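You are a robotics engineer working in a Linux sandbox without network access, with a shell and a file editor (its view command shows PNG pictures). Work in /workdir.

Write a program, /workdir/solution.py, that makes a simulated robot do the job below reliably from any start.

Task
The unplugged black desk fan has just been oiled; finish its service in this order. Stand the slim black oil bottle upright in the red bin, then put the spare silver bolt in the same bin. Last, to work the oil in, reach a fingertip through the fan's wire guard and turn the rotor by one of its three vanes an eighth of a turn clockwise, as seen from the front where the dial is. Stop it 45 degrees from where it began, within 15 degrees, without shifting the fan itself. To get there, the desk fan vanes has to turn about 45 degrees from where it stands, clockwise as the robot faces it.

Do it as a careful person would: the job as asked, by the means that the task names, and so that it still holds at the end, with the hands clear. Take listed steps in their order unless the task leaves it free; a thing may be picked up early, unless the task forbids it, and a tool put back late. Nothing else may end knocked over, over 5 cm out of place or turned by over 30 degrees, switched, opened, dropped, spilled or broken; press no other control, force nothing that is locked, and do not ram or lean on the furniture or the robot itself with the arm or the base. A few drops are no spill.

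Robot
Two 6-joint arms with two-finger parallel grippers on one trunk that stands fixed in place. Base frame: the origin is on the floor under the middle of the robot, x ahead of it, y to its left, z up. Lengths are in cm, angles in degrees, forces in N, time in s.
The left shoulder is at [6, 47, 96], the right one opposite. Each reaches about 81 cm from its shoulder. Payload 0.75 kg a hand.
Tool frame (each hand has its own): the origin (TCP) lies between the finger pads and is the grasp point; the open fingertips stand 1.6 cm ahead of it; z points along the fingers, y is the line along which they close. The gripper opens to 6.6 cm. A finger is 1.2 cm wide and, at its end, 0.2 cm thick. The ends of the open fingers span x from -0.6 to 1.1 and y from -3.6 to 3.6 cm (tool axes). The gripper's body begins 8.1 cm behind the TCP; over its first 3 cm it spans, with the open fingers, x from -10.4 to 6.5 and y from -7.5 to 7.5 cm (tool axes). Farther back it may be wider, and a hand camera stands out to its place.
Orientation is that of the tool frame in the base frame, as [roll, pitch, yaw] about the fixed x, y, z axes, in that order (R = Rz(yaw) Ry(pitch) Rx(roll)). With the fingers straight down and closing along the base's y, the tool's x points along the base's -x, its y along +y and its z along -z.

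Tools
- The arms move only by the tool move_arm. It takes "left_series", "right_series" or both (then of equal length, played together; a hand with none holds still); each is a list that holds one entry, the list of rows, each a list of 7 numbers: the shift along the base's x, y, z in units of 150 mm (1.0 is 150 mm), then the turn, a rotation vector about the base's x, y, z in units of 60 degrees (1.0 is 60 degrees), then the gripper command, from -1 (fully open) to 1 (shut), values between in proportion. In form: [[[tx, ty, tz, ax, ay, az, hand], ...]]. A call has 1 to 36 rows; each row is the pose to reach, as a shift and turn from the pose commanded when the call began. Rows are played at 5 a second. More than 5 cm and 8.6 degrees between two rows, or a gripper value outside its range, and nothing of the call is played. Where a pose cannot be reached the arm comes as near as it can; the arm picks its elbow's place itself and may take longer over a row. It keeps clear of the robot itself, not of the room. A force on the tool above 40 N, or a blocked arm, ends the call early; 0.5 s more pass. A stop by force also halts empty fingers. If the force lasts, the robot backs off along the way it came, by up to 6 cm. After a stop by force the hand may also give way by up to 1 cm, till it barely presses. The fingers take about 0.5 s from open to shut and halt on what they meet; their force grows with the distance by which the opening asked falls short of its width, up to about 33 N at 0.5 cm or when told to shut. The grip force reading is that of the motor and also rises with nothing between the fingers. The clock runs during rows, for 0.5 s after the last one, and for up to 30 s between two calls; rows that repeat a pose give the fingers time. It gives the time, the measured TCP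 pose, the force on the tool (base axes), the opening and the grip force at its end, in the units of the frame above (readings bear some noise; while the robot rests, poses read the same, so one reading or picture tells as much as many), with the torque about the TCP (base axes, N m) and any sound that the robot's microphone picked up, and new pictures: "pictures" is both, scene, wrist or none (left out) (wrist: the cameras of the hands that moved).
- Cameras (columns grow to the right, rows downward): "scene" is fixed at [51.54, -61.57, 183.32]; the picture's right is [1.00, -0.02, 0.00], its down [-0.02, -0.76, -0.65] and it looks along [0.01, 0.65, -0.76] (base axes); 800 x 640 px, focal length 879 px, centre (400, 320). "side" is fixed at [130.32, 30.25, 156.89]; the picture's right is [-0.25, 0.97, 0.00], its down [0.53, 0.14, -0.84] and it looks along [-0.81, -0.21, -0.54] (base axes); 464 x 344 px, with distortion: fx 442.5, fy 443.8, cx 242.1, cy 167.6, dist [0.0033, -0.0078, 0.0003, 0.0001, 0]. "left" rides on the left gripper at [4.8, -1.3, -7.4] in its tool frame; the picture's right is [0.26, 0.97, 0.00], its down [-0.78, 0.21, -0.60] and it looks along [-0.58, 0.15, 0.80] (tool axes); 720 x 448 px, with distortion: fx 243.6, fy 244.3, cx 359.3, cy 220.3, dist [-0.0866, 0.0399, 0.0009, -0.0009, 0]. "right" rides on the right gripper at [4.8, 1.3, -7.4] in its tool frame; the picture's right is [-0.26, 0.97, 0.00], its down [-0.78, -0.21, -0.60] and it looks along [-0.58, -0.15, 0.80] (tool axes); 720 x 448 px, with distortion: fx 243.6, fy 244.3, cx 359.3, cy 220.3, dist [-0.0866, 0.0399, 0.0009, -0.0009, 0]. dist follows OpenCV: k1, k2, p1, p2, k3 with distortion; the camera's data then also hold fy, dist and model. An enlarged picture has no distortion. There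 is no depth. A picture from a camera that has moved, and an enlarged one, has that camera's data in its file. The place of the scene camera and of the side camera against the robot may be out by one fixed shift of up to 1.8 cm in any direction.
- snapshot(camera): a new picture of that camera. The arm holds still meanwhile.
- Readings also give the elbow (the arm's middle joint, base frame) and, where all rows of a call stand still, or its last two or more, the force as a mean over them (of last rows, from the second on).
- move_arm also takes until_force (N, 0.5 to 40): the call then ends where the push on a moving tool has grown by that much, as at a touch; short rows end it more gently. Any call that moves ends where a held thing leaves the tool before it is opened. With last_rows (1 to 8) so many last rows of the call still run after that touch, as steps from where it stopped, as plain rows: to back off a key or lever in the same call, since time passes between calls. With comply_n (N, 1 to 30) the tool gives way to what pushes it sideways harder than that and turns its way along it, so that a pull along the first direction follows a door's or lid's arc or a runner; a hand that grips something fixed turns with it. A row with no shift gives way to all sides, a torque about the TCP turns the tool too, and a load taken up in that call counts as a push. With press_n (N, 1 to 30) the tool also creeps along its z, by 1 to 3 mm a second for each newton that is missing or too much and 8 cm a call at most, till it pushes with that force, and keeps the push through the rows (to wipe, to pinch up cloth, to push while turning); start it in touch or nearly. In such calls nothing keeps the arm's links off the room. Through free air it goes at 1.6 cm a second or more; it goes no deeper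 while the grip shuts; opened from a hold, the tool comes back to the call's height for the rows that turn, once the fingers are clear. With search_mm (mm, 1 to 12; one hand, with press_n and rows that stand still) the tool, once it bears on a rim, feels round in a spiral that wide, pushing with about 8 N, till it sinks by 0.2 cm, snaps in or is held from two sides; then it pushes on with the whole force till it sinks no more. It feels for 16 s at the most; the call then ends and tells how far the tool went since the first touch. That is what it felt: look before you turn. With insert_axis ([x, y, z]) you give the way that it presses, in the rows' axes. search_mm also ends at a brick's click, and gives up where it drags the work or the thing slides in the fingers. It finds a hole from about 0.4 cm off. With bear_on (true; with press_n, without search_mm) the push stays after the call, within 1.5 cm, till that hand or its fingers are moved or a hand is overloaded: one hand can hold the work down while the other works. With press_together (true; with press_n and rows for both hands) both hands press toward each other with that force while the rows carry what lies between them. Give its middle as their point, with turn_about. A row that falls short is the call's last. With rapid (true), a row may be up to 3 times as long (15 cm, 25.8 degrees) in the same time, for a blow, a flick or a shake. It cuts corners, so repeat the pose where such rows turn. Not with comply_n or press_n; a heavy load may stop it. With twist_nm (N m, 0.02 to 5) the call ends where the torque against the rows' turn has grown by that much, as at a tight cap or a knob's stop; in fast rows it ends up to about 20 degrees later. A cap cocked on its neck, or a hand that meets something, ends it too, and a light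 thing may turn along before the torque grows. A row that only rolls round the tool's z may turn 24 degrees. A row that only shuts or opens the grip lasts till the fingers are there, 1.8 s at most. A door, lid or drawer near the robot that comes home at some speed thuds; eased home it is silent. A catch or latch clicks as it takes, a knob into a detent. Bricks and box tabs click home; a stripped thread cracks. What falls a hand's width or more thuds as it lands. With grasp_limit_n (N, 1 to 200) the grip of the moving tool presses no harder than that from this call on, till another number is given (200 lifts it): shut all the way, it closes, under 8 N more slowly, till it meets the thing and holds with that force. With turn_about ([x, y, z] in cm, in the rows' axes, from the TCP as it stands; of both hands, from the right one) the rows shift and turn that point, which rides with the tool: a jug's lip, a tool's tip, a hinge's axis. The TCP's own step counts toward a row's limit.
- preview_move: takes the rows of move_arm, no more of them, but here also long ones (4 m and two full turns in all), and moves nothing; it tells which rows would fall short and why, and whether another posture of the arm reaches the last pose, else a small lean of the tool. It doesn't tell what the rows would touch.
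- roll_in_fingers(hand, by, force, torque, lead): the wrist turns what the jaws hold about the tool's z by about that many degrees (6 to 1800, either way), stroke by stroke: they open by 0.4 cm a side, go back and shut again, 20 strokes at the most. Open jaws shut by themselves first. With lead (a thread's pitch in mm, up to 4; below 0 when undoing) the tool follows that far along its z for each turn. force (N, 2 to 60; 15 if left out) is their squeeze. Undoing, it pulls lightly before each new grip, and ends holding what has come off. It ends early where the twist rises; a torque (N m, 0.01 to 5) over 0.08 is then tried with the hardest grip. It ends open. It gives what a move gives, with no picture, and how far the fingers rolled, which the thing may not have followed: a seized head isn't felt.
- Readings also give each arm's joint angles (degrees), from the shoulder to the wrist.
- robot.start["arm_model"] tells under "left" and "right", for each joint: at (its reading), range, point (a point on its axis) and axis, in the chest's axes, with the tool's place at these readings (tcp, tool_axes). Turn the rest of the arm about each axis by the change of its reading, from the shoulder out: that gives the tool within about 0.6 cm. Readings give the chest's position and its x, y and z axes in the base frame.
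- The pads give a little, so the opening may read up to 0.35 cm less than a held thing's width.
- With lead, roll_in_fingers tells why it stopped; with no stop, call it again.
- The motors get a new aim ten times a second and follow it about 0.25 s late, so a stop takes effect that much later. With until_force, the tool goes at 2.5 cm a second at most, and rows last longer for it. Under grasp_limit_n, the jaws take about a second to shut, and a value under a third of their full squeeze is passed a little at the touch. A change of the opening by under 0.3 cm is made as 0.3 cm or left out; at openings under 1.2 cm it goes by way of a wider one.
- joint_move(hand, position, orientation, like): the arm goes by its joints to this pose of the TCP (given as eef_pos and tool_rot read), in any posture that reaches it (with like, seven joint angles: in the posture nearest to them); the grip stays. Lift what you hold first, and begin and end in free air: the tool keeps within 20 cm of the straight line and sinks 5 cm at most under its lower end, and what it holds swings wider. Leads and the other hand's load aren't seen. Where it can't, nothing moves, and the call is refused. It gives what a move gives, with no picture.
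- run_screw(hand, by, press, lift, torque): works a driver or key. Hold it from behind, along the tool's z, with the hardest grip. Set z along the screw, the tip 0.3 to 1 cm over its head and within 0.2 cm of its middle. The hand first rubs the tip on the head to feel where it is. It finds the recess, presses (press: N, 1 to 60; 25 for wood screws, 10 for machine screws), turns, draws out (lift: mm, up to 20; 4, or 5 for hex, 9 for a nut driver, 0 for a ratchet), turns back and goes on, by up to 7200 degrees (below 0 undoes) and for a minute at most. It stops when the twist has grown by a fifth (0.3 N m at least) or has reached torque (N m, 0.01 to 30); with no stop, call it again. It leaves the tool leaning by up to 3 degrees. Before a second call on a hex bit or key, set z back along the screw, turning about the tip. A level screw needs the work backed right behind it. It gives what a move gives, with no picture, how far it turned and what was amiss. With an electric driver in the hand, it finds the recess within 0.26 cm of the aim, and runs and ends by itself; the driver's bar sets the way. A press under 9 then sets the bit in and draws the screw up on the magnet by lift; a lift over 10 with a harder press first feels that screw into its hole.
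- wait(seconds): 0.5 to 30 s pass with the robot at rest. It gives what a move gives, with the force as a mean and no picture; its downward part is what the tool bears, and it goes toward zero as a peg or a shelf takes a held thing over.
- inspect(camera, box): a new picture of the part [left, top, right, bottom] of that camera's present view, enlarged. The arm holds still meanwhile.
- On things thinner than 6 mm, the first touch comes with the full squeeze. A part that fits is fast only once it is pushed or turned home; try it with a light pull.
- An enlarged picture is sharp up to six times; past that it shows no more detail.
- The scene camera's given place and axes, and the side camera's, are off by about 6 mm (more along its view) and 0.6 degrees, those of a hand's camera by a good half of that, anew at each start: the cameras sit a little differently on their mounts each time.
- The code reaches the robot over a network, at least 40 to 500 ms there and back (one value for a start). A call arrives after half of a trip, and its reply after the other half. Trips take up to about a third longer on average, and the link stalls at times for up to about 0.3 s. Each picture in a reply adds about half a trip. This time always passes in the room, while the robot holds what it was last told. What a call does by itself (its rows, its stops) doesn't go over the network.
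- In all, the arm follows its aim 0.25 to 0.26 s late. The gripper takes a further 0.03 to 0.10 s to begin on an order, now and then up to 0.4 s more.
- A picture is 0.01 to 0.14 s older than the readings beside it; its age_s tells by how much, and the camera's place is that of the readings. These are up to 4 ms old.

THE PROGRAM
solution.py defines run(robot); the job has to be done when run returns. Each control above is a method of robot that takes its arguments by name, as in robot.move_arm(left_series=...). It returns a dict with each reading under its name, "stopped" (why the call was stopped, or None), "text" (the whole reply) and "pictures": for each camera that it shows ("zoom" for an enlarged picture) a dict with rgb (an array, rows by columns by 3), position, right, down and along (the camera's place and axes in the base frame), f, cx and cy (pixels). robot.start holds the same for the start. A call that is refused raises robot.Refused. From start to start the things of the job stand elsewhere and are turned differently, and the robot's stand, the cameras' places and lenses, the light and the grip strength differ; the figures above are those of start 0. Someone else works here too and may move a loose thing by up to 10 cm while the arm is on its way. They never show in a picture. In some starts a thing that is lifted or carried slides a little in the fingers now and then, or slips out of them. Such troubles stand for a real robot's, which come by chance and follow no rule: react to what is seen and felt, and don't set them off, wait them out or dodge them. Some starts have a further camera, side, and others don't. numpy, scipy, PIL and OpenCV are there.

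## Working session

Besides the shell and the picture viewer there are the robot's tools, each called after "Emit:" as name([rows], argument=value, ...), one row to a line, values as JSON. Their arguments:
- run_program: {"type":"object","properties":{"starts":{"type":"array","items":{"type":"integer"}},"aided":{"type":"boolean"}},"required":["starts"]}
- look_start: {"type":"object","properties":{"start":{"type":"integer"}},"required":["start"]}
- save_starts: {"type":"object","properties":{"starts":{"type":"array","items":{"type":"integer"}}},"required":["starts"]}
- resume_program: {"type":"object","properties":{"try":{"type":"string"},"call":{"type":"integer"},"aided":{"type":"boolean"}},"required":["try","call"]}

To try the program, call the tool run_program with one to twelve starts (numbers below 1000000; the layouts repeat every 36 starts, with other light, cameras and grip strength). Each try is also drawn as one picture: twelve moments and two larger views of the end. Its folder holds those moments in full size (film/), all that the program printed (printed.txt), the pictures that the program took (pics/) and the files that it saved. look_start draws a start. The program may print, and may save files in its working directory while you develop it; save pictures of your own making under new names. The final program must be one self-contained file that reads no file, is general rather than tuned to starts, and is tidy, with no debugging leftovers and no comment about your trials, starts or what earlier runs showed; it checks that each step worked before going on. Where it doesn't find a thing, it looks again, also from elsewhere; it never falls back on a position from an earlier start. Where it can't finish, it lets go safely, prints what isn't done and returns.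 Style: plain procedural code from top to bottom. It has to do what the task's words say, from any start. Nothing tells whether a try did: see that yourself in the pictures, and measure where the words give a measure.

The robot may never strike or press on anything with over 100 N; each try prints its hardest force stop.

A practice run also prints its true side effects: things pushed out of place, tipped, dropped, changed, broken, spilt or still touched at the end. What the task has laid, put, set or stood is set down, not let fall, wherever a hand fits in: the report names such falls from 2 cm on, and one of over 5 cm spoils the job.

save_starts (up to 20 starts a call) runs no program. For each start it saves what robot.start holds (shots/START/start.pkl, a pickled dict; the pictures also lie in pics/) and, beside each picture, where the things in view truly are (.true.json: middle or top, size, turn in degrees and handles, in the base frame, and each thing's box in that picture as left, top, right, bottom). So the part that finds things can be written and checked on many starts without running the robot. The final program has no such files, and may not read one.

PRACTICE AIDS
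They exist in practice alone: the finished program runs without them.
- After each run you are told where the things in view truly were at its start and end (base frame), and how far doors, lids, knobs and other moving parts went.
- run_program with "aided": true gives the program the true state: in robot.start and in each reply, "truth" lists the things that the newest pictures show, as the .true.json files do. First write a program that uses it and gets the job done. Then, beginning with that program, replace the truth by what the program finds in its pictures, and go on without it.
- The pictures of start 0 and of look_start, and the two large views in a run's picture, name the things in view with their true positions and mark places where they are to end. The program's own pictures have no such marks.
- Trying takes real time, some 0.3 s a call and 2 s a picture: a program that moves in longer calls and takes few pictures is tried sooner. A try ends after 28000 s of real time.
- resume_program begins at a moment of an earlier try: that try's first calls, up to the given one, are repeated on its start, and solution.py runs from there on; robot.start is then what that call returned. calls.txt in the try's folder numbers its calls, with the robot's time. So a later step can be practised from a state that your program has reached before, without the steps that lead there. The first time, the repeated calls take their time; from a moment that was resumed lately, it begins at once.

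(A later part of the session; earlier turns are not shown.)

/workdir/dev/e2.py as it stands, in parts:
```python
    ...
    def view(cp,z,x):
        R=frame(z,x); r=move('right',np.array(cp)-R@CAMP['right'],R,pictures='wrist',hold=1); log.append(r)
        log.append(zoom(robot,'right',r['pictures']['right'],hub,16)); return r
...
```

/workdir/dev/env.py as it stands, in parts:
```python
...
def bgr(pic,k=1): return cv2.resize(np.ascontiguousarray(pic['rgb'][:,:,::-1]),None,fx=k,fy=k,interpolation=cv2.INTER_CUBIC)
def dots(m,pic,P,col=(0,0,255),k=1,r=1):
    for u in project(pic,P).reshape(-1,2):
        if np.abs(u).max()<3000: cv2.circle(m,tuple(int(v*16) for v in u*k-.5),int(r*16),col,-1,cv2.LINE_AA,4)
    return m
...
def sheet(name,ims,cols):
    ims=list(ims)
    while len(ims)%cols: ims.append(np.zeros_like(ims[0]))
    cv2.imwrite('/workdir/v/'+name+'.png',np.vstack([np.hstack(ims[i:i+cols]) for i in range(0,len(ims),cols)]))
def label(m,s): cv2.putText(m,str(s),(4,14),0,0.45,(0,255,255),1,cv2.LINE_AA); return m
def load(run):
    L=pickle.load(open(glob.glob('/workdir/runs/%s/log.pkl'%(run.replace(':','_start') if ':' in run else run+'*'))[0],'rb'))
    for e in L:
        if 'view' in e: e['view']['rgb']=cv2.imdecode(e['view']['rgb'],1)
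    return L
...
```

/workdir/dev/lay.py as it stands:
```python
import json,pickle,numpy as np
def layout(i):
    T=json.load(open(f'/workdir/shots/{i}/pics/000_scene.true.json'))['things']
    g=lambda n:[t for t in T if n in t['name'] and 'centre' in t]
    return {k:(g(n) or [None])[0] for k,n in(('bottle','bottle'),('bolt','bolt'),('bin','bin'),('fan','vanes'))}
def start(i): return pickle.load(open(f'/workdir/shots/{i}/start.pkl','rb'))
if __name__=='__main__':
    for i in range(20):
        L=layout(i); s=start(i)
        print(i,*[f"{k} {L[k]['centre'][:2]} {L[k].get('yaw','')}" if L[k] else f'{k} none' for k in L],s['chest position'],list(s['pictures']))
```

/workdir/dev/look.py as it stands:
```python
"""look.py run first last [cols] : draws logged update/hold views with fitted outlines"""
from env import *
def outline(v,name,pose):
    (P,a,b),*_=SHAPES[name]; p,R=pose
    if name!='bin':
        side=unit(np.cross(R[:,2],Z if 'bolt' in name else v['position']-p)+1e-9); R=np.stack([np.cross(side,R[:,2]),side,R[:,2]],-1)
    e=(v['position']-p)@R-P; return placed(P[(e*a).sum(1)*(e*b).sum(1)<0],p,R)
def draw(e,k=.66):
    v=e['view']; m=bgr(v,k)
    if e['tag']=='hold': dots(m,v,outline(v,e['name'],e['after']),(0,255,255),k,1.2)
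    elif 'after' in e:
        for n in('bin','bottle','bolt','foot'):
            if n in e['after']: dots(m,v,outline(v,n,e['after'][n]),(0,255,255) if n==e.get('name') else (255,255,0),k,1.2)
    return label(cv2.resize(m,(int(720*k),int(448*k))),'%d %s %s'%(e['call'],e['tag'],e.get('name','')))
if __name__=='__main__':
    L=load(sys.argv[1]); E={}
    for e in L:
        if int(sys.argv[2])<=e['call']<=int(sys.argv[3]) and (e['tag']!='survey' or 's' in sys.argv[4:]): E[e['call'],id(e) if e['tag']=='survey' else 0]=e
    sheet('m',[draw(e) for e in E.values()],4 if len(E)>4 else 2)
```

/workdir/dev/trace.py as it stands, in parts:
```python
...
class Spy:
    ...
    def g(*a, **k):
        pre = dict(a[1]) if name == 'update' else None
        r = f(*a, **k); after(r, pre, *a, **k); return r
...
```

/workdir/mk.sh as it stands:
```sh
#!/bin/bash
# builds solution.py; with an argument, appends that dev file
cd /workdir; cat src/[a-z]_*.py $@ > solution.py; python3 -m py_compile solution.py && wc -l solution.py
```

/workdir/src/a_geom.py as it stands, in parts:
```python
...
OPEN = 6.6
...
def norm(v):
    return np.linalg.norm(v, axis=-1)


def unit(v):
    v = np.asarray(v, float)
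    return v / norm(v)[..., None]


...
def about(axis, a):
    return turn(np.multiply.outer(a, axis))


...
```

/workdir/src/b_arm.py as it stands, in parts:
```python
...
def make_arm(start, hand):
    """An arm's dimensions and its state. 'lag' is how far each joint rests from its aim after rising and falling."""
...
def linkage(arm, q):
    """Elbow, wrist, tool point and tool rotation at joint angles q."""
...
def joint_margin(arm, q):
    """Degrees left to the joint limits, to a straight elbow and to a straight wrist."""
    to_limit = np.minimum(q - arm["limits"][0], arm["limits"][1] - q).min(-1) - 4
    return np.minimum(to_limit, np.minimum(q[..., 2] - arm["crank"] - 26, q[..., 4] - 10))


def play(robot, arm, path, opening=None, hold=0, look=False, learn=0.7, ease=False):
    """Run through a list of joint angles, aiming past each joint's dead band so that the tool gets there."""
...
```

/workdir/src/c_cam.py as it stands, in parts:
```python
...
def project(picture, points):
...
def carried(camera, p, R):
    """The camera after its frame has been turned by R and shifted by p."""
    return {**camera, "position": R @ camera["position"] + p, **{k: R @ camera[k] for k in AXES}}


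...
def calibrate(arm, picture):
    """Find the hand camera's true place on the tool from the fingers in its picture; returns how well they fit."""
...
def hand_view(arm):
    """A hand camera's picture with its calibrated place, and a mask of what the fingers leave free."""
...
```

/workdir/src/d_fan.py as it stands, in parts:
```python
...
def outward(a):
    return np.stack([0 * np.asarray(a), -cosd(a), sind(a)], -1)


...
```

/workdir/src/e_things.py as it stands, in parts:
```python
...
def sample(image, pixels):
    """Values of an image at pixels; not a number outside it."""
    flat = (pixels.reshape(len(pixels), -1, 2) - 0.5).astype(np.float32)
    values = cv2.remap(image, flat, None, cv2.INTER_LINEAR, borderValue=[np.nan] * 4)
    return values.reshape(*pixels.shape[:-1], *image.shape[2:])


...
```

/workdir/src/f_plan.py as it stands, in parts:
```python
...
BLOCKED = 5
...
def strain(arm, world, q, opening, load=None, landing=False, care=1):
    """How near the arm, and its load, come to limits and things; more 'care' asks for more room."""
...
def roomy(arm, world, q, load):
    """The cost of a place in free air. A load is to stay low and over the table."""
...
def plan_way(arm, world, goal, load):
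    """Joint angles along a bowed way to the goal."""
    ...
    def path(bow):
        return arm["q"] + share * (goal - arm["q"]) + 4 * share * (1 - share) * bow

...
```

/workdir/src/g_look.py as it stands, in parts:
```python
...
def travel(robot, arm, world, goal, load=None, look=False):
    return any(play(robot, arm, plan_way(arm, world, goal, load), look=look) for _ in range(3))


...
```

View /workdir/runs/021_start13/film.png

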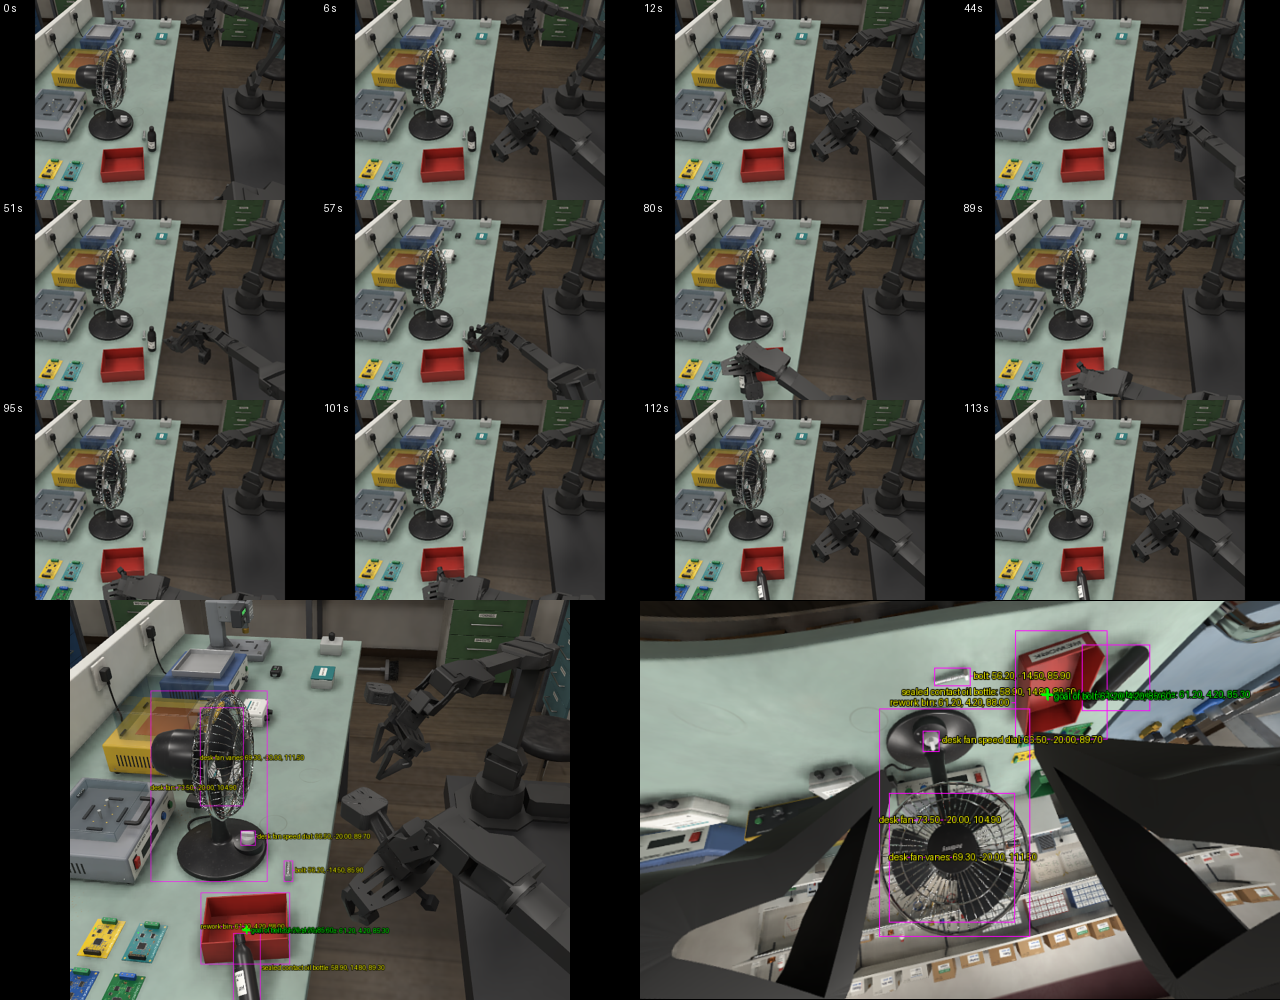

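```bash
cd /workdir && cat > dev/look2.py <<'EOF'
"""look2.py run:start:call,call ... -> v/m.png ; all logged entries of the calls drawn in one picture each"""
from look import *
ims=[]
for spec in sys.argv[1:]:
    run,st,calls=spec.split(':'); L=load(run+':'+st)
    for c in map(int,calls.split(',')):
        E=[e for e in L if e['call']==c and e['tag']!='survey']; k=.66; v=E[0]['view']; m=bgr(v,k)
        for e in E:
            if e['tag']=='hold': dots(m,v,outline(v,e['name'],e['after']),(0,255,0),k,1.2)
            elif 'after' in e: dots(m,v,outline(v,e['name'],e['after'][e['name']]),(0,255,255),k,1.3)
        ims.append(label(m,'%s %d'%(st,c)))
sheet('m',ims,3)
EOF
python3 dev/look2.py 021:13:10,13,15,16 021:3:45,48,49,50,52
```

```text
(no output)
```

View /workdir/v/m.png

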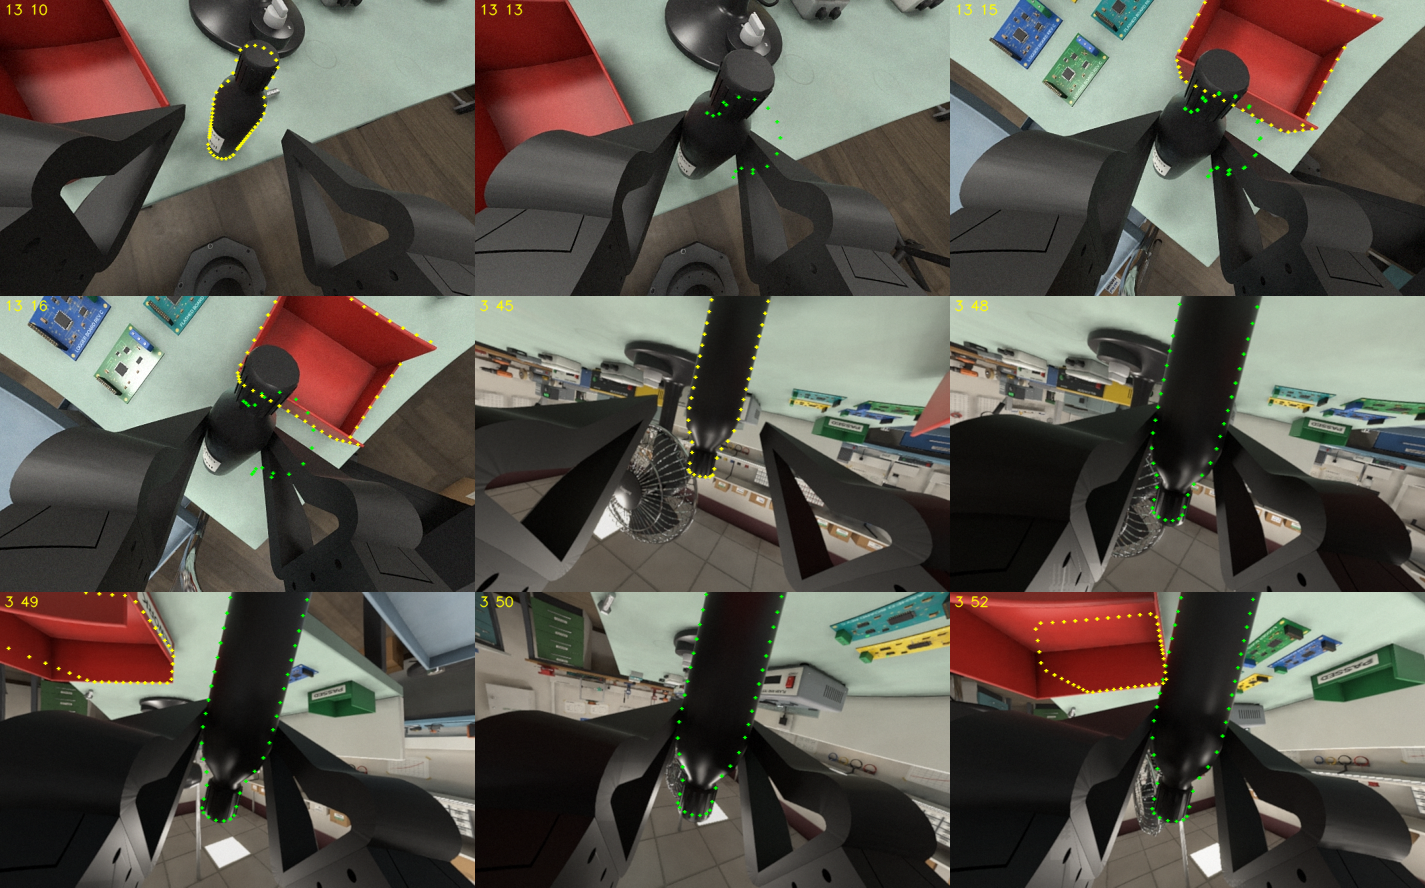

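```bash
cd /workdir && for s in 0 5; do echo == $s; grep -v "find\|update bottle\|update bolt" runs/021_start$s/trace.txt | cut -c1-135 | head -30; done
```

```text
== 0
[6 12s]  plan bottle left direct 0.36 [  1.7  48.8  22.   48.4   2.    4.2   0.   77.2  -9.4 -61.6]
[7 47s]  plan bottle left direct 0.57 [  1.8  60.3  25.5  52.8   1.9   4.    0.   79.1  -3.  -61.1]
[13 65s] PICK bottle (array([2., 0., 1.]), 'ax -153') w 3.17
[13 65s]  hold [1.8 0.  0.9] ax -156 w 3.17 [62.   4.1 94.3] d[ 0.1 -1.1  0.5] tilt 1
[14 71s]  hold [1.5 0.  1.1] ax -155 w 3.17 [64.6 10.7 98.4] d[ 0.6 -0.7  0.5] tilt 21
[14 71s]  update bin True [68.  21.4 85.5] d[2.  0.8 0.5] moved [-2.9 -0.2 -0.7] bin 0.31 foo -0.40
[14 71s]  plan bottle left direct 0.25 [  1.1 -20.   36.9  28.3   0.8   4.3   0.   47.5  48.9  79.7]
[15 79s]  hold [2.2 0.  1. ] ax -151 w 3.17 [ 68.3  21.5 100.5] d[-0.4 -1.4 -1. ] tilt 5
[15 79s]  update bin False [68.  21.4 85.5] d[2.  0.8 0.5] moved [0. 0. 0.] bin -0.21
[16 81s]  hold [2.4 0.  1.1] ax -148 w 3.17 [ 68.5  21.6 100.4] d[-0.4 -1.3 -1.2] tilt 5
[17 88s]  hold [2.2 0.  1.1] ax -151 w 3.17 [71.2 36.9 98.1] d[-0.1 -0.8 -1. ] tilt 20
[17 88s]  update bin True [65.9 20.  83.2] d[-0.1 -0.6 -1.8] moved [-2.1 -1.4 -2.3] bin 0.33 foo 0.07
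[17 88s]  plan bottle left direct 0.19 [  1.6  70.7 -50.   61.    1.8   4.    0.   68.7  25.  -17.8]
[18 97s]  hold [2.9 0.  1.3] ax -147 w 3.17 [66.2 19.5 97.8] d[ 0.1 -0.8 -0.8] tilt 7
[18 97s]  update bin False [65.9 20.  83.2] d[-0.9  1.7 -1.8] moved [0. 0. 0.] bin -0.02
[19 98s]  plan bottle left relay 0.18 [  0.8 -18.9  50.   48.2  55.1  10.7   0.   12.6  29.3 -25.4]
[31 117s]  touch 1.46 [55.7 10.6 94.4] [4.2, -4.9, -2.6]
[34 123s] PUT bottle [55.4 10.6 91.2]
[40 130s]  plan bottle left direct 0.36 [   1.6   43.4   37.1  159.4    1.8    4.1    0.    67.5  -50.  -180. ]
[41 168s]  plan bottle left direct 1.37 [   1.8   55.9   39.9  120.5    0.8    2.5    0.    77.1  -37.5 -179.9]
[47 185s] PICK bottle (array([-1.2,  0. ,  1. ]), 'ax -26') w 3.27
[47 185s]  hold [-1.7 -0.   1.2] ax -25 w 3.27 [54.2 10.  94.2] d[-0.1 -1.3  0.1] tilt 1
[49 197s]  hold [-1.9 -0.   1.3] ax -23 w 3.27 [ 68.6  18.1 102.9] d[-0.8 -1.6 -1.6] tilt 15
[49 197s]  update bin True [65.9 17.7 83.7] d[-0.9 -0.6 -1.3] moved [-3.   0.7 -2.7] bin 0.27 foo -0.17
[49 197s]  plan bottle left direct 0.21 [   1.7   40.9   12.4 -171.3    1.9    4.1    0.     6.   -39.2 -179.8]
[50 205s]  hold [-2.   0.   1.6] ax -24 w 3.27 [65.5 17.5 97.5] d[-0.5 -1.5 -1.6] tilt 2
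[50 205s]  update bin False [65.9 17.7 83.7] d[-0.9 -0.6 -1.3] moved [0. 0. 0.] bin 0.09
[51 207s]  hold [-2.   0.   1.7] ax -24 w 3.27 [65.3 17.6 98.5] d[-0.6 -1.4 -1.8] tilt 1
[52 214s]  hold [-1.9 -0.   1.1] ax -28 w 3.27 [ 65.9  16.9 102.2] d[-0.9 -1.3 -1.5] tilt 12
[52 214s]  update bin True [65.9 17.8 83.7] d[-0.9 -0.5 -1.3] moved [0.  0.1 0. ] bin 0.34 foo -0.21
== 5
[6 12s]  plan bottle left direct 1.35 [  1.8  75.1  16.5 -79.6   2.2  -4.4   0.   64.5 -48.7   2.5]
[6 12s]  plan bottle right direct 0.46 [  1.4  53.8 -37.1  47.6  -2.1  -4.4   0.   30.7   4.5 -26.5]
[7 41s]  plan bottle right direct 0.76 [  1.6  64.7 -34.9  28.3  -2.5  -4.7   0.   41.7  14.2 -15.8]
[13 58s] PICK bottle (array([ 1.7, -0. ,  0.7]), 'ax -166') w 3.13
[13 58s]  hold [ 1.7 -0.   0.7] ax -166 w 3.13 [57.8 -9.1 94.4] d[ 1.  -0.2  0.4] tilt 0
[14 64s]  hold [ 1.7 -0.   0.7] ax -166 w 3.13 [ 54.2   3.3 100.6] d[ 0.2  0.3 -0.5] tilt 29
[14 64s]  update bin False [62.7  4.2 85.9] d[ 4.8 -1.4  0.9] moved [0. 0. 0.] bin 0.09
[15 64s]  hold [ 1.7 -0.   0.7] ax -166 w 3.13 [ 54.2   3.3 100.6] d[ 0.2  0.3 -0.6] tilt 29
[16 72s]  hold [ 1.7 -0.   0.7] ax -166 w 3.13 [ 59.8 -14.8  97.7] d[ 0.1  0.9 -0.2] tilt 24
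[16 72s]  update bin True [57.1  6.6 85.2] d[-0.8  1.   0.2] moved [0.2 3.3 0.2] bin 0.58 foo -0.18
[16 72s]  plan bottle right direct 0.37 [  1.1  34.1  34.7 -24.7  -2.5  -4.8   0.   71.5  22.4 -19. ]
[17 79s]  hold [ 1.7 -0.   0.7] ax -166 w 3.13 [ 57.1   6.8 100.3] d[ 0.   0.7 -0.1] tilt 4
[17 79s]  update bin False [57.1  6.6 85.2] d[-0.8  1.   0.2] moved [0. 0. 0.] bin -0.29
[18 81s]  hold [ 1.7 -0.   0.7] ax -166 w 3.13 [ 57.2   6.9 100.4] d[ 0.   0.8 -0. ] tilt 4
[19 87s]  hold [ 1.7 -0.   0.7] ax -166 w 3.13 [ 59.9 -11.6  98.5] d[ 0.1  0.7 -0.4] tilt 25
[19 87s]  update bin True [57.2  6.2 84.9] d[-0.7  0.6 -0.1] moved [ 0.  -0.4 -0.4] bin 0.45 foo -0.18
[19 87s]  plan bottle right direct 0.37 [  1.6  39.1 -36.   78.7  -2.5  -4.8   0.   54.6  -5.  -48.3]
[20 95s]  hold [ 1.7 -0.   0.7] ax -166 w 3.13 [ 57.3   6.4 100. ] d[ 0.   0.8 -0.1] tilt 3
[20 95s]  update bin False [57.2  6.2 84.9] d[-0.7  0.6 -0.1] moved [0. 0. 0.] bin -0.27
[21 96s]  plan bottle right relay 0.14 [  1.8  51.6  50.   81.2  56.  -16.2   0.   49.9 -12.2  47.7]
[36 116s]  touch 0.74 [ 56.  -16.1  94.1] [-6.6, -8.5, 0.3]
[39 122s] PUT bottle [ 56.3 -16.1  92.3]
[45 130s]  plan bottle right direct 0.48 [   1.5   53.2   37.5 -103.1   -2.2   -4.4    0.    62.4   46.9   10.5]
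[46 165s]  plan bottle right direct 1.10 [  1.6  65.7  38.  -62.5  -2.7  -4.9   0.   74.9  43.2  53.2]
[52 182s] PICK bottle (array([1.8, 0. , 0.5]), 'ax -164') w 2.94
[52 182s]  hold [ 1.4 -0.   0.9] ax -165 w 2.94 [ 56.5 -14.1  95.2] d[0.7 1.8 0.8] tilt 1
[53 188s]  hold [ 1.4 -0.   0.9] ax -165 w 2.94 [59.8 -9.4 97.7] d[0.5 1.9 0.1] tilt 23
[53 188s]  update bin True [57.7  7.8 85. ] d[-0.2  2.2 -0. ] moved [ 1.4 -1.  -1.2] bin 0.18 foo -0.40
[53 188s]  plan bottle right direct 0.93 [   0.6   31.2   43.1 -180.    -2.5   -3.9    0.    70.6   -9.    27.5]
[54 196s]  hold [ 1.9 -0.   0.4] ax -163 w 2.94 [57.6  7.8 99.9] d[ 1.3  0.1 -0.1] tilt 3
```

```bash
cd /workdir && for s in 10 19; do echo == $s; grep -v "find foot\|find bin\|update bottle\|hold" runs/021_start$s/trace.txt | cut -c1-125 | head -62; done
```

```text
== 10
[6 12s]  find bottle [57.  -7.5 91.5] d[-0.6  0.6  0. ] yaw 0  0.42 0.25 0.19 0.39
[6 12s]  find bolt [ 55.1 -27.4  85.8] d[-0.7  0.7 -0.1] yaw -90  0.54 0.31 0.20 0.38
[6 12s]  plan bottle left direct 0.95 [  1.8  71.4 -20.6  11.8   0.9  -4.3   0.   65.5 -38.2   4.9]
[7 40s]  plan bottle left direct 1.21 [  1.8  74.8 -18.   13.1   1.3  -4.4   0.   61.8 -38.5  -5.6]
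[12 55s] PICK bottle None w 6.6
[17 61s]  find bottle [57.1 -7.6 91.5] d[-0.5  0.5  0. ] yaw 1  0.42 0.25 0.18 0.40
[17 61s]  find bolt [ 55.1 -27.3  85.8] d[-0.7  0.8 -0.1] yaw -90  0.54 0.27 0.19 0.40
[17 61s]  plan bottle left direct 0.95 [  1.8  71.5 -20.5  22.3   0.9  -4.3   0.   80.  -36.6  22.2]
[17 61s]  plan bottle right relay 0.57 [  1.2  46.1 -27.   17.2  54.1   0.5   0.   49.5  -2.3  32.7]
[18 90s]  plan bottle right relay 0.76 [  1.2  47.9 -20.7   8.5  53.9  -4.    0.   53.5 -14.1  39.7]
[24 106s] PICK bottle (array([ 1.3, -0. ,  0.9]), 'ax -138') w 2.94
[24 106s]  plan bottle right relay 0.52 [  1.2  -5.9 -21.1 -50.6  54.   -3.7   0.   78.1  42.9 -14.2]
[36 123s]  touch 1.27 [54.2 -3.2 94.4] [-7.8, -5.7, -3.3]
[39 128s] PUT bottle [54.1 -3.3 92.8]
[45 135s]  find bottle [52.6 -4.2 91.5] d[-0.5  0.5  0. ] yaw 66  0.44 0.30 0.35 0.44
[45 135s]  find bolt [ 55.1 -27.3  85.8] d[-0.7  0.8 -0.1] yaw -90  0.54 0.29 0.18 0.37
[45 135s]  plan bottle left direct 0.62 [   1.3   52.4   18.2 -176.5    2.2   -4.1    0.1   80.   -40.5 -167.4]
[46 167s]  plan bottle left direct 1.26 [   1.4   61.4   26.3 -147.     2.7   -2.5    0.    70.7  -28.1 -180. ]
[52 183s] PICK bottle (array([-0.8,  0. ,  0.7]), 'ax -28') w 3.26
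[54 195s]  update bin True [64.6 13.9 83.3] d[-1.1  0.8 -1.7] moved [-3.6  1.3 -3. ] bin 0.29 foo -0.13
[54 195s]  plan bottle left direct 0.29 [   0.7   -3.8   13.6  177.3    1.6   -4.5    0.    78.8  -33.4 -162.7]
[55 204s]  update bin False [64.6 13.9 83.3] d[-1.1  0.8 -1.7] moved [0. 0. 0.] bin 0.06
[57 212s]  update bin True [64.1 13.  82.5] d[-1.6 -0.1 -2.5] moved [-0.5 -0.9 -0.8] bin 0.31 foo -0.40
[57 212s]  plan bottle left direct 0.25 [   0.6  -15.8  -43.8 -172.9    1.8   -4.1    0.    79.9  -50.  -177.3]
[58 219s]  update bin False [64.1 13.  82.5] d[-1.6 -0.1 -2.5] moved [0. 0. 0.] bin 0.07
[59 221s]  plan bottle left relay 0.37 [  1.3  72.6  16.2 159.5  54.3   1.2   0.   -0.5  40.9 177.3]
[68 240s]  touch 2.36 [54.2  1.2 93. ] [1.4, -3.5, -0.3]
[71 245s] PUT bottle [54.   1.2 91.2]
[77 253s]  find bottle [52.3  1.9 91.5] d[-0.6  0.6  0. ] yaw 163  0.44 0.27 0.43 0.37
[77 253s]  find bolt [ 55.1 -27.3  85.8] d[-0.7  0.8 -0.1] yaw -90  0.52 0.28 0.12 0.34
[77 253s]  plan bottle left direct 0.46 [   1.6   47.8   29.2  115.1    2.    -4.3    0.    46.9  -31.6 -169.8]
[78 285s]  plan bottle left direct 1.13 [   1.7   58.8   31.6   88.5    2.3   -2.7    0.    50.9  -19.3 -180. ]
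[84 300s] PICK bottle (array([-1.1,  0. ,  1. ]), 'ax -28') w 2.87
[86 312s]  update bin True [64.5 15.3 84.6] d[-1.2  2.2 -0.4] moved [-2.8  3.1 -3. ] bin 0.31 foo -0.24
[86 312s]  plan bottle left direct 0.94 [   1.   -20.     8.8 -130.9   -2.2    3.5    0.    71.4    1.8  162.8]
[88 326s]  update bin True [65.4 12.3 85.6] d[-0.3  2.1  0.6] moved [ 0.9 -3.   1. ] bin 0.17 foo 0.20
[96 334s]  touch 7.33 [ 66.2  11.7 101.6] [-2.7, 1.7, -0.1]
[98 340s]  update bin True [62.7 20.4 85.5] d[0.9 1.5 0.5] moved [-2.7  8.1 -0. ] bin 0.35 foo 0.18
[98 340s]  plan bottle left direct 0.24 [  0.8  72.4   0.2 173.4   1.9  -3.9   0.   56.3  36.3 179.8]
[99 349s]  update bin False [62.7 20.4 85.5] d[0.9 1.5 0.5] moved [0. 0. 0.] bin 0.08
[100 350s]  plan bottle left relay 0.19 [   0.7   -6.    28.9  132.6   55.3   10.3    0.    30.4  -35.7 -161.9]
[113 372s]  touch 0.94 [55.8  9.8 94.6] [7.9, -5.7, -2.1]
[116 377s] PUT bottle [55.4 10.6 93. ]
[122 385s]  find bottle [54.4 12.4 91.5] d[-0.5  0.4  0. ] yaw 120  0.24 0.10 0.40 0.19
[122 385s]  find bolt [ 55.  -27.2  85.8] d[-0.8  0.9 -0.1] yaw -89  0.53 0.29 0.13 0.34
[122 385s]  plan bottle left direct 0.48 [   1.5   34.5   23.8  137.2    1.9   -4.2    0.    77.8  -50.  -179.8]
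[123 414s]  plan bottle left direct 6.67 [   1.4   44.4   36.3  139.5    1.6   -4.4    0.    79.4  -40.4 -173.4]
[123 414s] PICK bottle None w 6.6
[128 422s]  find bottle [54.4 12.4 91.5] d[-0.5  0.4  0. ] yaw 118  0.24 0.09 0.39 0.19
[128 422s]  find bolt [ 55.  -27.1  85.8] d[-0.8  1.  -0.1] yaw -90  0.53 0.28 0.21 0.33
[128 422s]  plan bottle left direct 0.48 [  1.5  34.6 -23.2  71.5   2.   -4.3   0.   61.  -25.5   6.3]
[128 422s]  plan bottle right relay 1.46 [  1.4  74.3  16.8 -35.7  54.8   3.2   0.   65.8 -33.9   5.6]
[129 453s]  plan bottle right relay 8.10 [  1.5  72.4  14.5 -45.1  55.   -1.3   0.   77.8 -42.8 -10. ]
[129 453s] PICK bottle None w 6.6
[134 463s]  find bottle [54.6 12.  91.5] d[-0.3 -0.   0. ] yaw 118  0.24 0.09 0.39 0.18
[134 463s]  find bolt [ 55.2 -27.7  85.8] d[-0.6  0.4 -0.1] yaw -90  0.54 0.28 0.13 0.32
[134 463s]  plan bottle left direct 0.54 [  1.5  38.  -30.2  72.   -2.1  -4.4   0.   21.3  21.8  35.8]
[134 463s]  plan bottle right relay 1.48 [  1.4  73.2 -17.3 -20.8  54.2   3.    0.   69.4  42.5  10.8]
[135 497s]  plan bottle left direct 0.63 [  1.6  38.  -31.4  27.   -2.2  -4.4   0.   13.8  29.8  -5.2]
[141 514s] PICK bottle (array([ 1.4, -0. ,  1.3]), 'ax -136') w 3.36
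[142 520s]  update bin True [63.5 20.8 86.1] d[1.7 1.8 1.1] moved [-0.8  4.   1.8] bin 0.31 foo 0.09
[142 520s]  plan bottle left direct 0.18 [  0.8  71.7 -43.7 180.    1.7  -4.4   0.   80.   50.   50.1]
== 19
[6 12s]  find bottle [ 55.9 -13.   91.5] d[-1.3 -0.9  0. ] yaw -0  0.45 0.24 -0.07 0.36
[6 12s]  find bolt [ 52.7 -28.   85.8] d[-1.3 -1.  -0.1] yaw -60  0.55 0.33 -0.07 0.46
[6 12s]  plan bottle right direct 1.42 [  1.8  68.6 -37.2 106.   -2.2   4.5   0.   79.2  28.6   6.7]
[6 12s]  plan bottle right relay 0.55 [  1.2  39.3 -28.5  49.1  54.   -0.6   0.   54.4   3.9  28.8]
[7 47s]  plan bottle right relay 0.93 [  1.1  41.3 -17.9  68.5  53.8  -5.1   0.   66.3   2.6  47.9]
[13 66s] PICK bottle (array([1. , 0. , 0.8]), 'ax -134') w 3.22
[13 66s]  plan bottle right relay 0.55 [  1.6  65.6  47.3 149.3  54.   -5.3   0.   76.1  12.8 -31.8]
[30 89s]  touch -0.55 [54.1 -4.8 92.2] [-3.3, -0.2, -2.6]
[33 94s] PUT bottle [54.1 -4.9 91. ]
[39 102s]  find bottle [52.5 -5.7 91.5] d[-1.3 -0.2  0. ] yaw 64  0.42 0.31 0.04 0.43
[39 102s]  find bolt [ 52.9 -26.2  85.8] d[-1.1  0.8 -0.1] yaw -60  0.57 0.32 -0.07 0.47
[39 102s]  plan bottle left direct 0.38 [  1.5  55.7  17.9 -23.6  -2.1  -4.4   0.   74.4 -42.   50.9]
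[39 102s]  plan bottle right direct 1.96 [  1.8  70.1  39.  -71.4  -2.5   4.6   0.3  69.7  17.7   2.6]
[40 135s]  plan bottle left direct 0.40 [  1.5  55.9  19.8 -43.9  -2.1  -4.4   0.   77.8 -38.6  46.7]
[46 154s] PICK bottle (array([1.6, 0. , 1. ]), 'ax -148') w 3.29
[47 161s]  update bin True [59.3  5.4 84.5] d[  4.7 -10.8  -0.5] moved [  2.5 -10.8   1.4] bin 0.13 foo -0.28
[47 161s]  plan bottle left direct 0.28 [  1.3  44.7  27.5 148.7  -1.3  -4.6   0.   57.6  23.6  50.3]
[48 170s]  update bin False [59.3  5.4 84.5] d[  4.7 -10.8  -0.5] moved [0. 0. 0.] bin -0.12
[50 178s]  update bin True [55.3 11.8 83.8] d[ 0.6 -4.7 -1.2] moved [-4.   6.4 -0.7] bin 0.17 foo -0.11
[50 178s]  plan bottle left direct 0.27 [  1.6  25.9   0.1 -83.4  -2.   -3.9   0.   50.3 -10.4  49.9]
[51 187s]  update bin False [55.3 11.8 83.8] d[ 0.6 -4.7 -1.2] moved [0. 0. 0.] bin -0.09
[52 189s]  plan bottle left relay 0.27 [  1.3  32.9  -2.7 -46.2  55.   11.5   0.   30.4 -23.   37.5]
[60 203s]  touch 2.58 [55.  12.  94.2] [-6.0, 0.9, -3.4]
[63 209s] PUT bottle [55.2 11.4 92.9]
[69 216s]  find bottle [53.1 10.5 91.5] d[-1.5  0.1 -0.3] yaw -73  0.24 0.01 0.22 0.22
[69 216s]  find bolt [ 52.8 -27.3  85.8] d[-1.2 -0.3 -0.1] yaw -60  0.56 0.32 -0.03 0.47
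[69 216s]  plan bolt right direct 4.79 [  -1.2   13.8  -28.6 -179.4   -0.     5.7    0.9   51.1  -13.9   14.7]
[69 216s]  plan bolt right relay 1.25 [  -0.7    3.2   -4.   -99.3   52.    -3.7    0.    26.1    7.4 -106.2]
[70 247s]  update bolt True [ 54.5 -27.3  84.6] d[ 0.5 -0.3 -1.3] moved [ 1.6 -0.  -1.2] bol 0.62 foo 0.19 bin 0.34 bot 0.05
[70 247s]  plan bolt right relay 1.28 [  -0.9    4.3   -6.8 -107.8   52.5   -3.7    0.    26.5    8.6 -112.6]
[71 255s]  update bolt True [ 54.2 -27.2  84.5] d[ 0.2 -0.2 -1.4] moved [-0.3  0.2 -0.1] bol 0.59 foo 0.11 bin 0.33 bot -0.00
[72 258s]  update bolt True [ 54. -26.  83.] d[-0.   1.  -2.9] moved [-0.2  1.2 -1.5] bol 0.42 foo -0.01 bin -0.01 bot -0.31
[76 263s]  touch 2.97 [ 53.3 -25.   86.8] [-12.1, -8.1, 2.0]
[89 276s]  touch 0.1 [ 53.3 -25.7  86.8] [-4.2, -2.3, 2.6]
[91 281s] STOP stopped in row 5 (right hand): the held thing left the tool; the commanded pose is now the measured one time_s
[95 288s] PICK bolt None w 2.39
[101 295s]  find bottle [53.3 11.9 91.5] d[-1.3  1.5 -0.3] yaw -72  0.24 0.01 0.21 0.22
[101 295s]  find bolt [ 52.7 -25.1  85.8] d[-1.1  1.2 -0.1] yaw -58  0.54 0.30 0.17 0.45
[101 295s]  plan bolt right relay 1.15 [  -0.2    4.6   -2.5  -38.8   52.1   -2.8    0.    27.2    3.3 -108.8]
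[102 324s]  update bolt True [ 54.3 -26.6  84.4] d[ 0.5 -0.3 -1.5] moved [ 1.6 -1.5 -1.4] bol 0.59 foo 0.20 bin 0.33 bot 0.03
[102 324s]  plan bolt right relay 1.25 [  -0.4    4.    -4.7  -83.8   52.5   -3.1    0.    26.3    3.8 -117.1]
[103 331s]  update bolt True [ 53.9 -26.4  84.5] d[ 0.1 -0.1 -1.4] moved [-0.4  0.2  0.1] bol 0.64 foo 0.11 bin 0.31 bot -0.0
[104 333s]  update bolt True [ 53.8 -26.1  84.7] d[ 0.   0.2 -1.2] moved [-0.   0.3  0.1] bol 0.51 foo 0.00 bin -0.02 bot -0.
[113 343s]  touch 1.23 [ 53.3 -25.6  86.7] [7.7, 4.6, 2.4]
[115 347s] PICK bolt (array([0.9, 0. , 1. ]), 'ax 7') w 0.83
[115 347s]  plan bolt right relay 1.28 [   0.3   60.2   38.6 -157.6   52.8   -2.5    0.    27.7    4.1 -121.5]
[116 351s] STOP stopped in row 5 (right hand): the held thing left the tool; the commanded pose is now the measured one time_
[118 359s]  plan bolt right relay 1.28 [   0.3   60.2   38.6 -157.6   52.8   -2.5    0.    27.7    4.1 -121.5]
[118 359s]  plan bolt right relay 0.24 [   0.6   63.8  -37.6 -177.8   54.3  -18.     0.    12.4   -0.1 -142.9]
[118 359s] PUT bolt None
[124 370s]  find bottle [53.1 10.5 91.5] d[-1.5  0.1 -0.3] yaw -71  0.24 0.01 0.22 0.21
[124 370s]  find bolt [ 51.2 -22.7  85.8] d[-1.2 -0.1 -0.1] yaw -50  0.57 0.26 0.24 0.48
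[124 370s]  plan bolt right relay 1.26 [  -0.8    3.8   -5.4 -179.4   52.1   -3.8    0.    26.2    6.3 -106.2]
[125 400s]  update bolt True [ 52.9 -22.9  84.6] d[ 0.5 -0.3 -1.3] moved [ 1.8 -0.2 -1.3] bol 0.56 foo 0.18 bin 0.13 bot -0.1
[125 400s]  plan bolt right relay 1.30 [  -0.7    4.6   -8.8 -164.4   52.8   -3.5    0.    26.4    4.9 -113.4]
[126 408s]  update bolt True [ 52.7 -22.8  84.4] d[ 0.3 -0.2 -1.5] moved [-0.3  0.1 -0.2] bol 0.53 foo 0.15 bin 0.18 bot -0.1
[127 410s]  update bolt True [ 52.3 -21.7  82.9] d[-0.1  0.9 -3. ] moved [-0.4  1.  -1.5] bol 0.41 foo -0.02 bin -0.40 bot -0
[131 416s]  touch 3.03 [ 51.5 -21.   86.8] [2.4, 1.9, 5.4]
[133 419s] PICK bolt (array([1.5, 0. , 1.1]), 'ax 9') w 0.83
[133 419s]  plan bolt right relay 1.27 [  -1.2   74.1   21.7  103.7   52.8   -2.8    0.    27.3    9.2 -118. ]
[150 443s]  touch -0.66 [51.4 -2.4 86.2] [12.9, 11.0, 1.8]
[153 448s] PUT bolt [53.  -2.4 85.4]
```

```bash
cd /workdir
python3 - <<'EOF'
import sys; sys.path.insert(0,'/workdir/dev')
import lay,numpy as np
np.set_printoptions(precision=0,suppress=True)
print([(i,lay.start(i)['pictures']['scene']['position'].round(0).tolist() if hasattr(lay.start(i)['pictures']['scene']['position'],'round') else np.round(lay.start(i)['pictures']['scene']['position']).tolist(),np.round(lay.start(i)['pictures']['side']['position']).tolist()) for i in range(0,20,2)])
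EOF
cat > dev/x17.py <<'EOF'

import pickle
def run(robot):
    arms = {hand: make_arm(robot.start, hand) for hand in ("left", "right")}
    T=[t for t in robot.start['truth'] if 'centre' in t]; g=lambda n:np.array([t for t in T if n in t['name']][0]['centre'],float)
    fan=(g('vanes'),np.eye(3)); b=[t for t in T if 'rework bin' in t['name']][0]
    world={'table':85,'foot':(np.r_[72.9,fan[0][1],85],np.eye(3)),'bottle':(g('bottle'),np.eye(3)),'bin':(np.r_[b['centre'][:2],85],about(Z,b['yaw']))}
    log=[]; rnd=np.random.default_rng(1); pts=fan[0]+np.r_[11*outward(np.arange(0,360,30.)),5*outward(np.arange(0,360,60.))]-3*X
    for hand,arm in arms.items():
        calibrate(arm,robot.start['pictures'][hand]); home=arm['q']; view=hand_view(arm)
        cam=carried(view,-arm['pose'][1].T@arm['pose'][0],arm['pose'][1].T); s=1 if hand=='left' else -1
        q=rnd.uniform([-75 if s>0 else -20,-20,40,-170,15,-170],[20 if s>0 else 75,70,150,170,120,170],(150000,6)); _,w,p,R=linkage(arm,q)
        eye=p+R@cam['position']; d=fan[0]-eye
        ok=(norm(d)>20)&(norm(d)<52)&(unit(d)[:,0]>.55)&(p[:,2]<125)&(p[:,2]>92)&(p[:,0]>33)&(joint_margin(arm,q)>8)&(s*p[:,1]>-22)
        q,p,R=q[ok],p[ok],R[ok]; L=(pts-p[:,None])@R
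        seen=(np.nan_to_num(sample(view['free'].astype(np.float32),project(cam,L)))*((L-cam['position'])@cam['along']>5)).mean(1)
        q=q[seen>.62]; q=q[roomy(arm,world,q,None)<.9]; print(hand,len(q))
        W=np.array([2,2,2,.8,1.3,.5]); S=[q[0]]
        for k in range(19): S.append(q[np.argmax(np.min([norm((q-c)*W) for c in S],0))])
        while S:
            goal=S.pop(int(np.argmin([norm((c-arm['q'])*W) for c in S])))
            way=plan_way(arm,world,goal,None)
            if strain(arm,world,way,OPEN,care=3).max()>BLOCKED: continue
            ok=play(robot,arm,way,look=True); v=hand_view(arm); v['rgb']=cv2.imencode('.png',v['rgb'])[1]
            log.append(dict(hand=hand,view=v,q=arm['q'],pose=arm['pose'],way=arm['way'],mount=arm['mount'],ok=ok,aim=arm['aim'],truth=arm['reply'].get('truth'),joints=arm['reply'][hand+'_joint angles'],fan=fan))
        travel(robot,arm,world,home)
    pickle.dump(log,open('log.pkl','wb')); print(len(log))
EOF
./mk.sh dev/x17.py
```

```text
[(0, [52.0, -62.0, 183.0], [130.0, 30.0, 157.0]), (2, [96.0, -78.0, 202.0], [39.0, 66.0, 177.0]), (4, [44.0, -54.0, 187.0], [52.0, 69.0, 174.0]), (6, [36.0, -87.0, 205.0], [28.0, 92.0, 198.0]), (8, [43.0, -99.0, 192.0], [50.0, 72.0, 170.0]), (10, [44.0, 87.0, 207.0], [36.0, -54.0, 187.0]), (12, [44.0, -54.0, 187.0], [96.0, -57.0, 216.0]), (14, [44.0, 58.0, 185.0], [56.0, -59.0, 184.0]), (16, [51.0, -77.0, 165.0], [49.0, 77.0, 165.0]), (18, [31.0, 101.0, 188.0], [111.0, 40.0, 167.0])]
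1173 solution.py
```

Emit:
run_program(starts=[0,3,10], aided=true)

```text
start 0: the program ran to its end; ended at 319 s after 54 calls; force stops 0; side effects: none; picture: runs/022_start0/film.png
truly, at the start (base frame, cm): sealed contact oil bottle middle [61.9, 5.4, 91.5], turned 70.0 degrees; rework bin top [66.0, 20.6, 85.3], turned -60.0 degrees; bolt middle [55.5, -8.7, 85.9], turned -67.0 degrees; rework bin middle [66.0, 20.6, 88.0], turned -60.0 degrees; desk fan vanes middle [69.3, -15.0, 111.5], turned to -0.0 degrees (shut 0.0, open 180.0)
truly, at the end (base frame, cm): sealed contact oil bottle middle [61.9, 5.4, 91.5], turned 70.0 degrees; rework bin top [66.0, 20.6, 85.3], turned -60.0 degrees; bolt middle [55.5, -8.7, 85.9], turned -67.0 degrees; rework bin middle [66.0, 20.6, 88.0], turned -60.0 degrees; desk fan vanes middle [69.3, -15.0, 111.5], turned to -0.0 degrees (shut 0.0, open 180.0)
truly, parts that move: desk fan vanes turns from 0 (shut) to 180 (open) degrees: -0 at the start, -0 to -0 on the way, -0 at the end; desk fan speed dial turns from 0 (shut) to 120 (open) degrees: 0 at the start, 0 to 0 on the way, 0 at the end; programming jig flash key slides from 0 (shut) to 3 (open) mm: -0 at the start, -0 to -0 on the way, -0 at the end; programming jig test key slides from 0 (shut) to 3 (open) mm: -0 at the start, -0 to -0 on the way, -0 at the end; programming jig power switch turns from -7 (shut) to 7 (open) degrees: -7 at the start, -7 to -7 on the way, -7 at the end; programming jig clamp turns from 0 (shut) to 80 (open) degrees: -0 at the start, -0 to -0 on the way, -0 at the end; insulation tester power switch turns from -7 (shut) to 7 (open) degrees: -7 at the start, -7 to -7 on the way, -7 at the end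; insulation tester voltage dial turns from -70 (shut) to 70 (open) degrees: -70 at the start, -70 to -70 on the way, -70 at the end
left 1757
right 3540
40

start 3: the program ran to its end; ended at 308 s after 50 calls; force stops 0; side effects: none; picture: runs/022_start3/film.png
truly, at the start (base frame, cm): sealed contact oil bottle middle [51.2, -13.0, 91.5], turned 49.0 degrees; rework bin top [56.9, 12.6, 85.3], turned 113.0 degrees; bolt middle [50.5, -21.2, 85.9], turned 73.0 degrees; rework bin middle [56.9, 12.6, 88.0], turned 113.0 degrees; desk fan vanes middle [69.3, -25.0, 111.5], turned to -0.0 degrees (shut 0.0, open 180.0)
truly, at the end (base frame, cm): sealed contact oil bottle middle [51.2, -13.0, 91.5], turned 49.0 degrees; rework bin top [56.9, 12.6, 85.3], turned 113.0 degrees; bolt middle [50.5, -21.2, 85.9], turned 73.0 degrees; rework bin middle [56.9, 12.6, 88.0], turned 113.0 degrees; desk fan vanes middle [69.3, -25.0, 111.5], turned to -0.0 degrees (shut 0.0, open 180.0)
truly, parts that move: desk fan vanes turns from 0 (shut) to 180 (open) degrees: -0 at the start, -0 to -0 on the way, -0 at the end; desk fan speed dial turns from 0 (shut) to 120 (open) degrees: 0 at the start, 0 to 0 on the way, 0 at the end; programming jig power switch turns from -7 (shut) to 7 (open) degrees: -7 at the start, -7 to -7 on the way, -7 at the end; programming jig flash key slides from 0 (shut) to 3 (open) mm: -0 at the start, -0 to -0 on the way, -0 at the end; programming jig test key slides from 0 (shut) to 3 (open) mm: -0 at the start, -0 to -0 on the way, -0 at the end; insulation tester power switch turns from -7 (shut) to 7 (open) degrees: -7 at the start, -7 to -7 on the way, -7 at the end; programming jig clamp turns from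 0 (shut) to 80 (open) degrees: -0 at the start, -0 to -0 on the way, -0 at the end; insulation tester voltage dial turns from -70 (shut) to 70 (open) degrees: -70 at the start, -70 to -70 on the way, -70 at the end
left 1033
right 3165
40

start 10: the program ran to its end; ended at 308 s after 54 calls; force stops 0; side effects: none; picture: runs/022_start10/film.png
truly, at the start (base frame, cm): sealed contact oil bottle middle [57.6, -8.1, 91.5], turned 4.0 degrees; rework bin top [65.7, 13.1, 85.3], turned 101.0 degrees; bolt middle [55.8, -28.1, 85.9], turned 89.0 degrees; rework bin middle [65.7, 13.1, 88.0], turned 101.0 degrees; desk fan vanes middle [69.3, -20.0, 111.5], turned to -0.0 degrees (shut 0.0, open 180.0)
truly, at the end (base frame, cm): sealed contact oil bottle middle [57.6, -8.1, 91.5], turned 4.0 degrees; rework bin top [65.7, 13.1, 85.3], turned 101.0 degrees; bolt middle [55.8, -28.1, 85.9], turned 89.0 degrees; rework bin middle [65.7, 13.1, 88.0], turned 101.0 degrees; desk fan vanes middle [69.3, -20.0, 111.5], turned to -0.0 degrees (shut 0.0, open 180.0)
truly, parts that move: desk fan vanes turns from 0 (shut) to 180 (open) degrees: -0 at the start, -0 to -0 on the way, -0 at the end; desk fan speed dial turns from 0 (shut) to 120 (open) degrees: 0 at the start, 0 to 0 on the way, 0 at the end; programming jig power switch turns from -7 (shut) to 7 (open) degrees: -7 at the start, -7 to -7 on the way, -7 at the end; programming jig flash key slides from 0 (shut) to 3 (open) mm: -0 at the start, -0 to -0 on the way, -0 at the end; programming jig test key slides from 0 (shut) to 3 (open) mm: -0 at the start, -0 to -0 on the way, -0 at the end; insulation tester power switch turns from -7 (shut) to 7 (open) degrees: -7 at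 the start, -7 to -7 on the way, -7 at the end; programming jig clamp turns from 0 (shut) to 80 (open) degrees: -0 at the start, -0 to -0 on the way, -0 at the end; insulation tester voltage dial turns from -70 (shut) to 70 (open) degrees: -70 at the start, -70 to -70 on the way, -70 at the end
left 1356
right 3078
40
```

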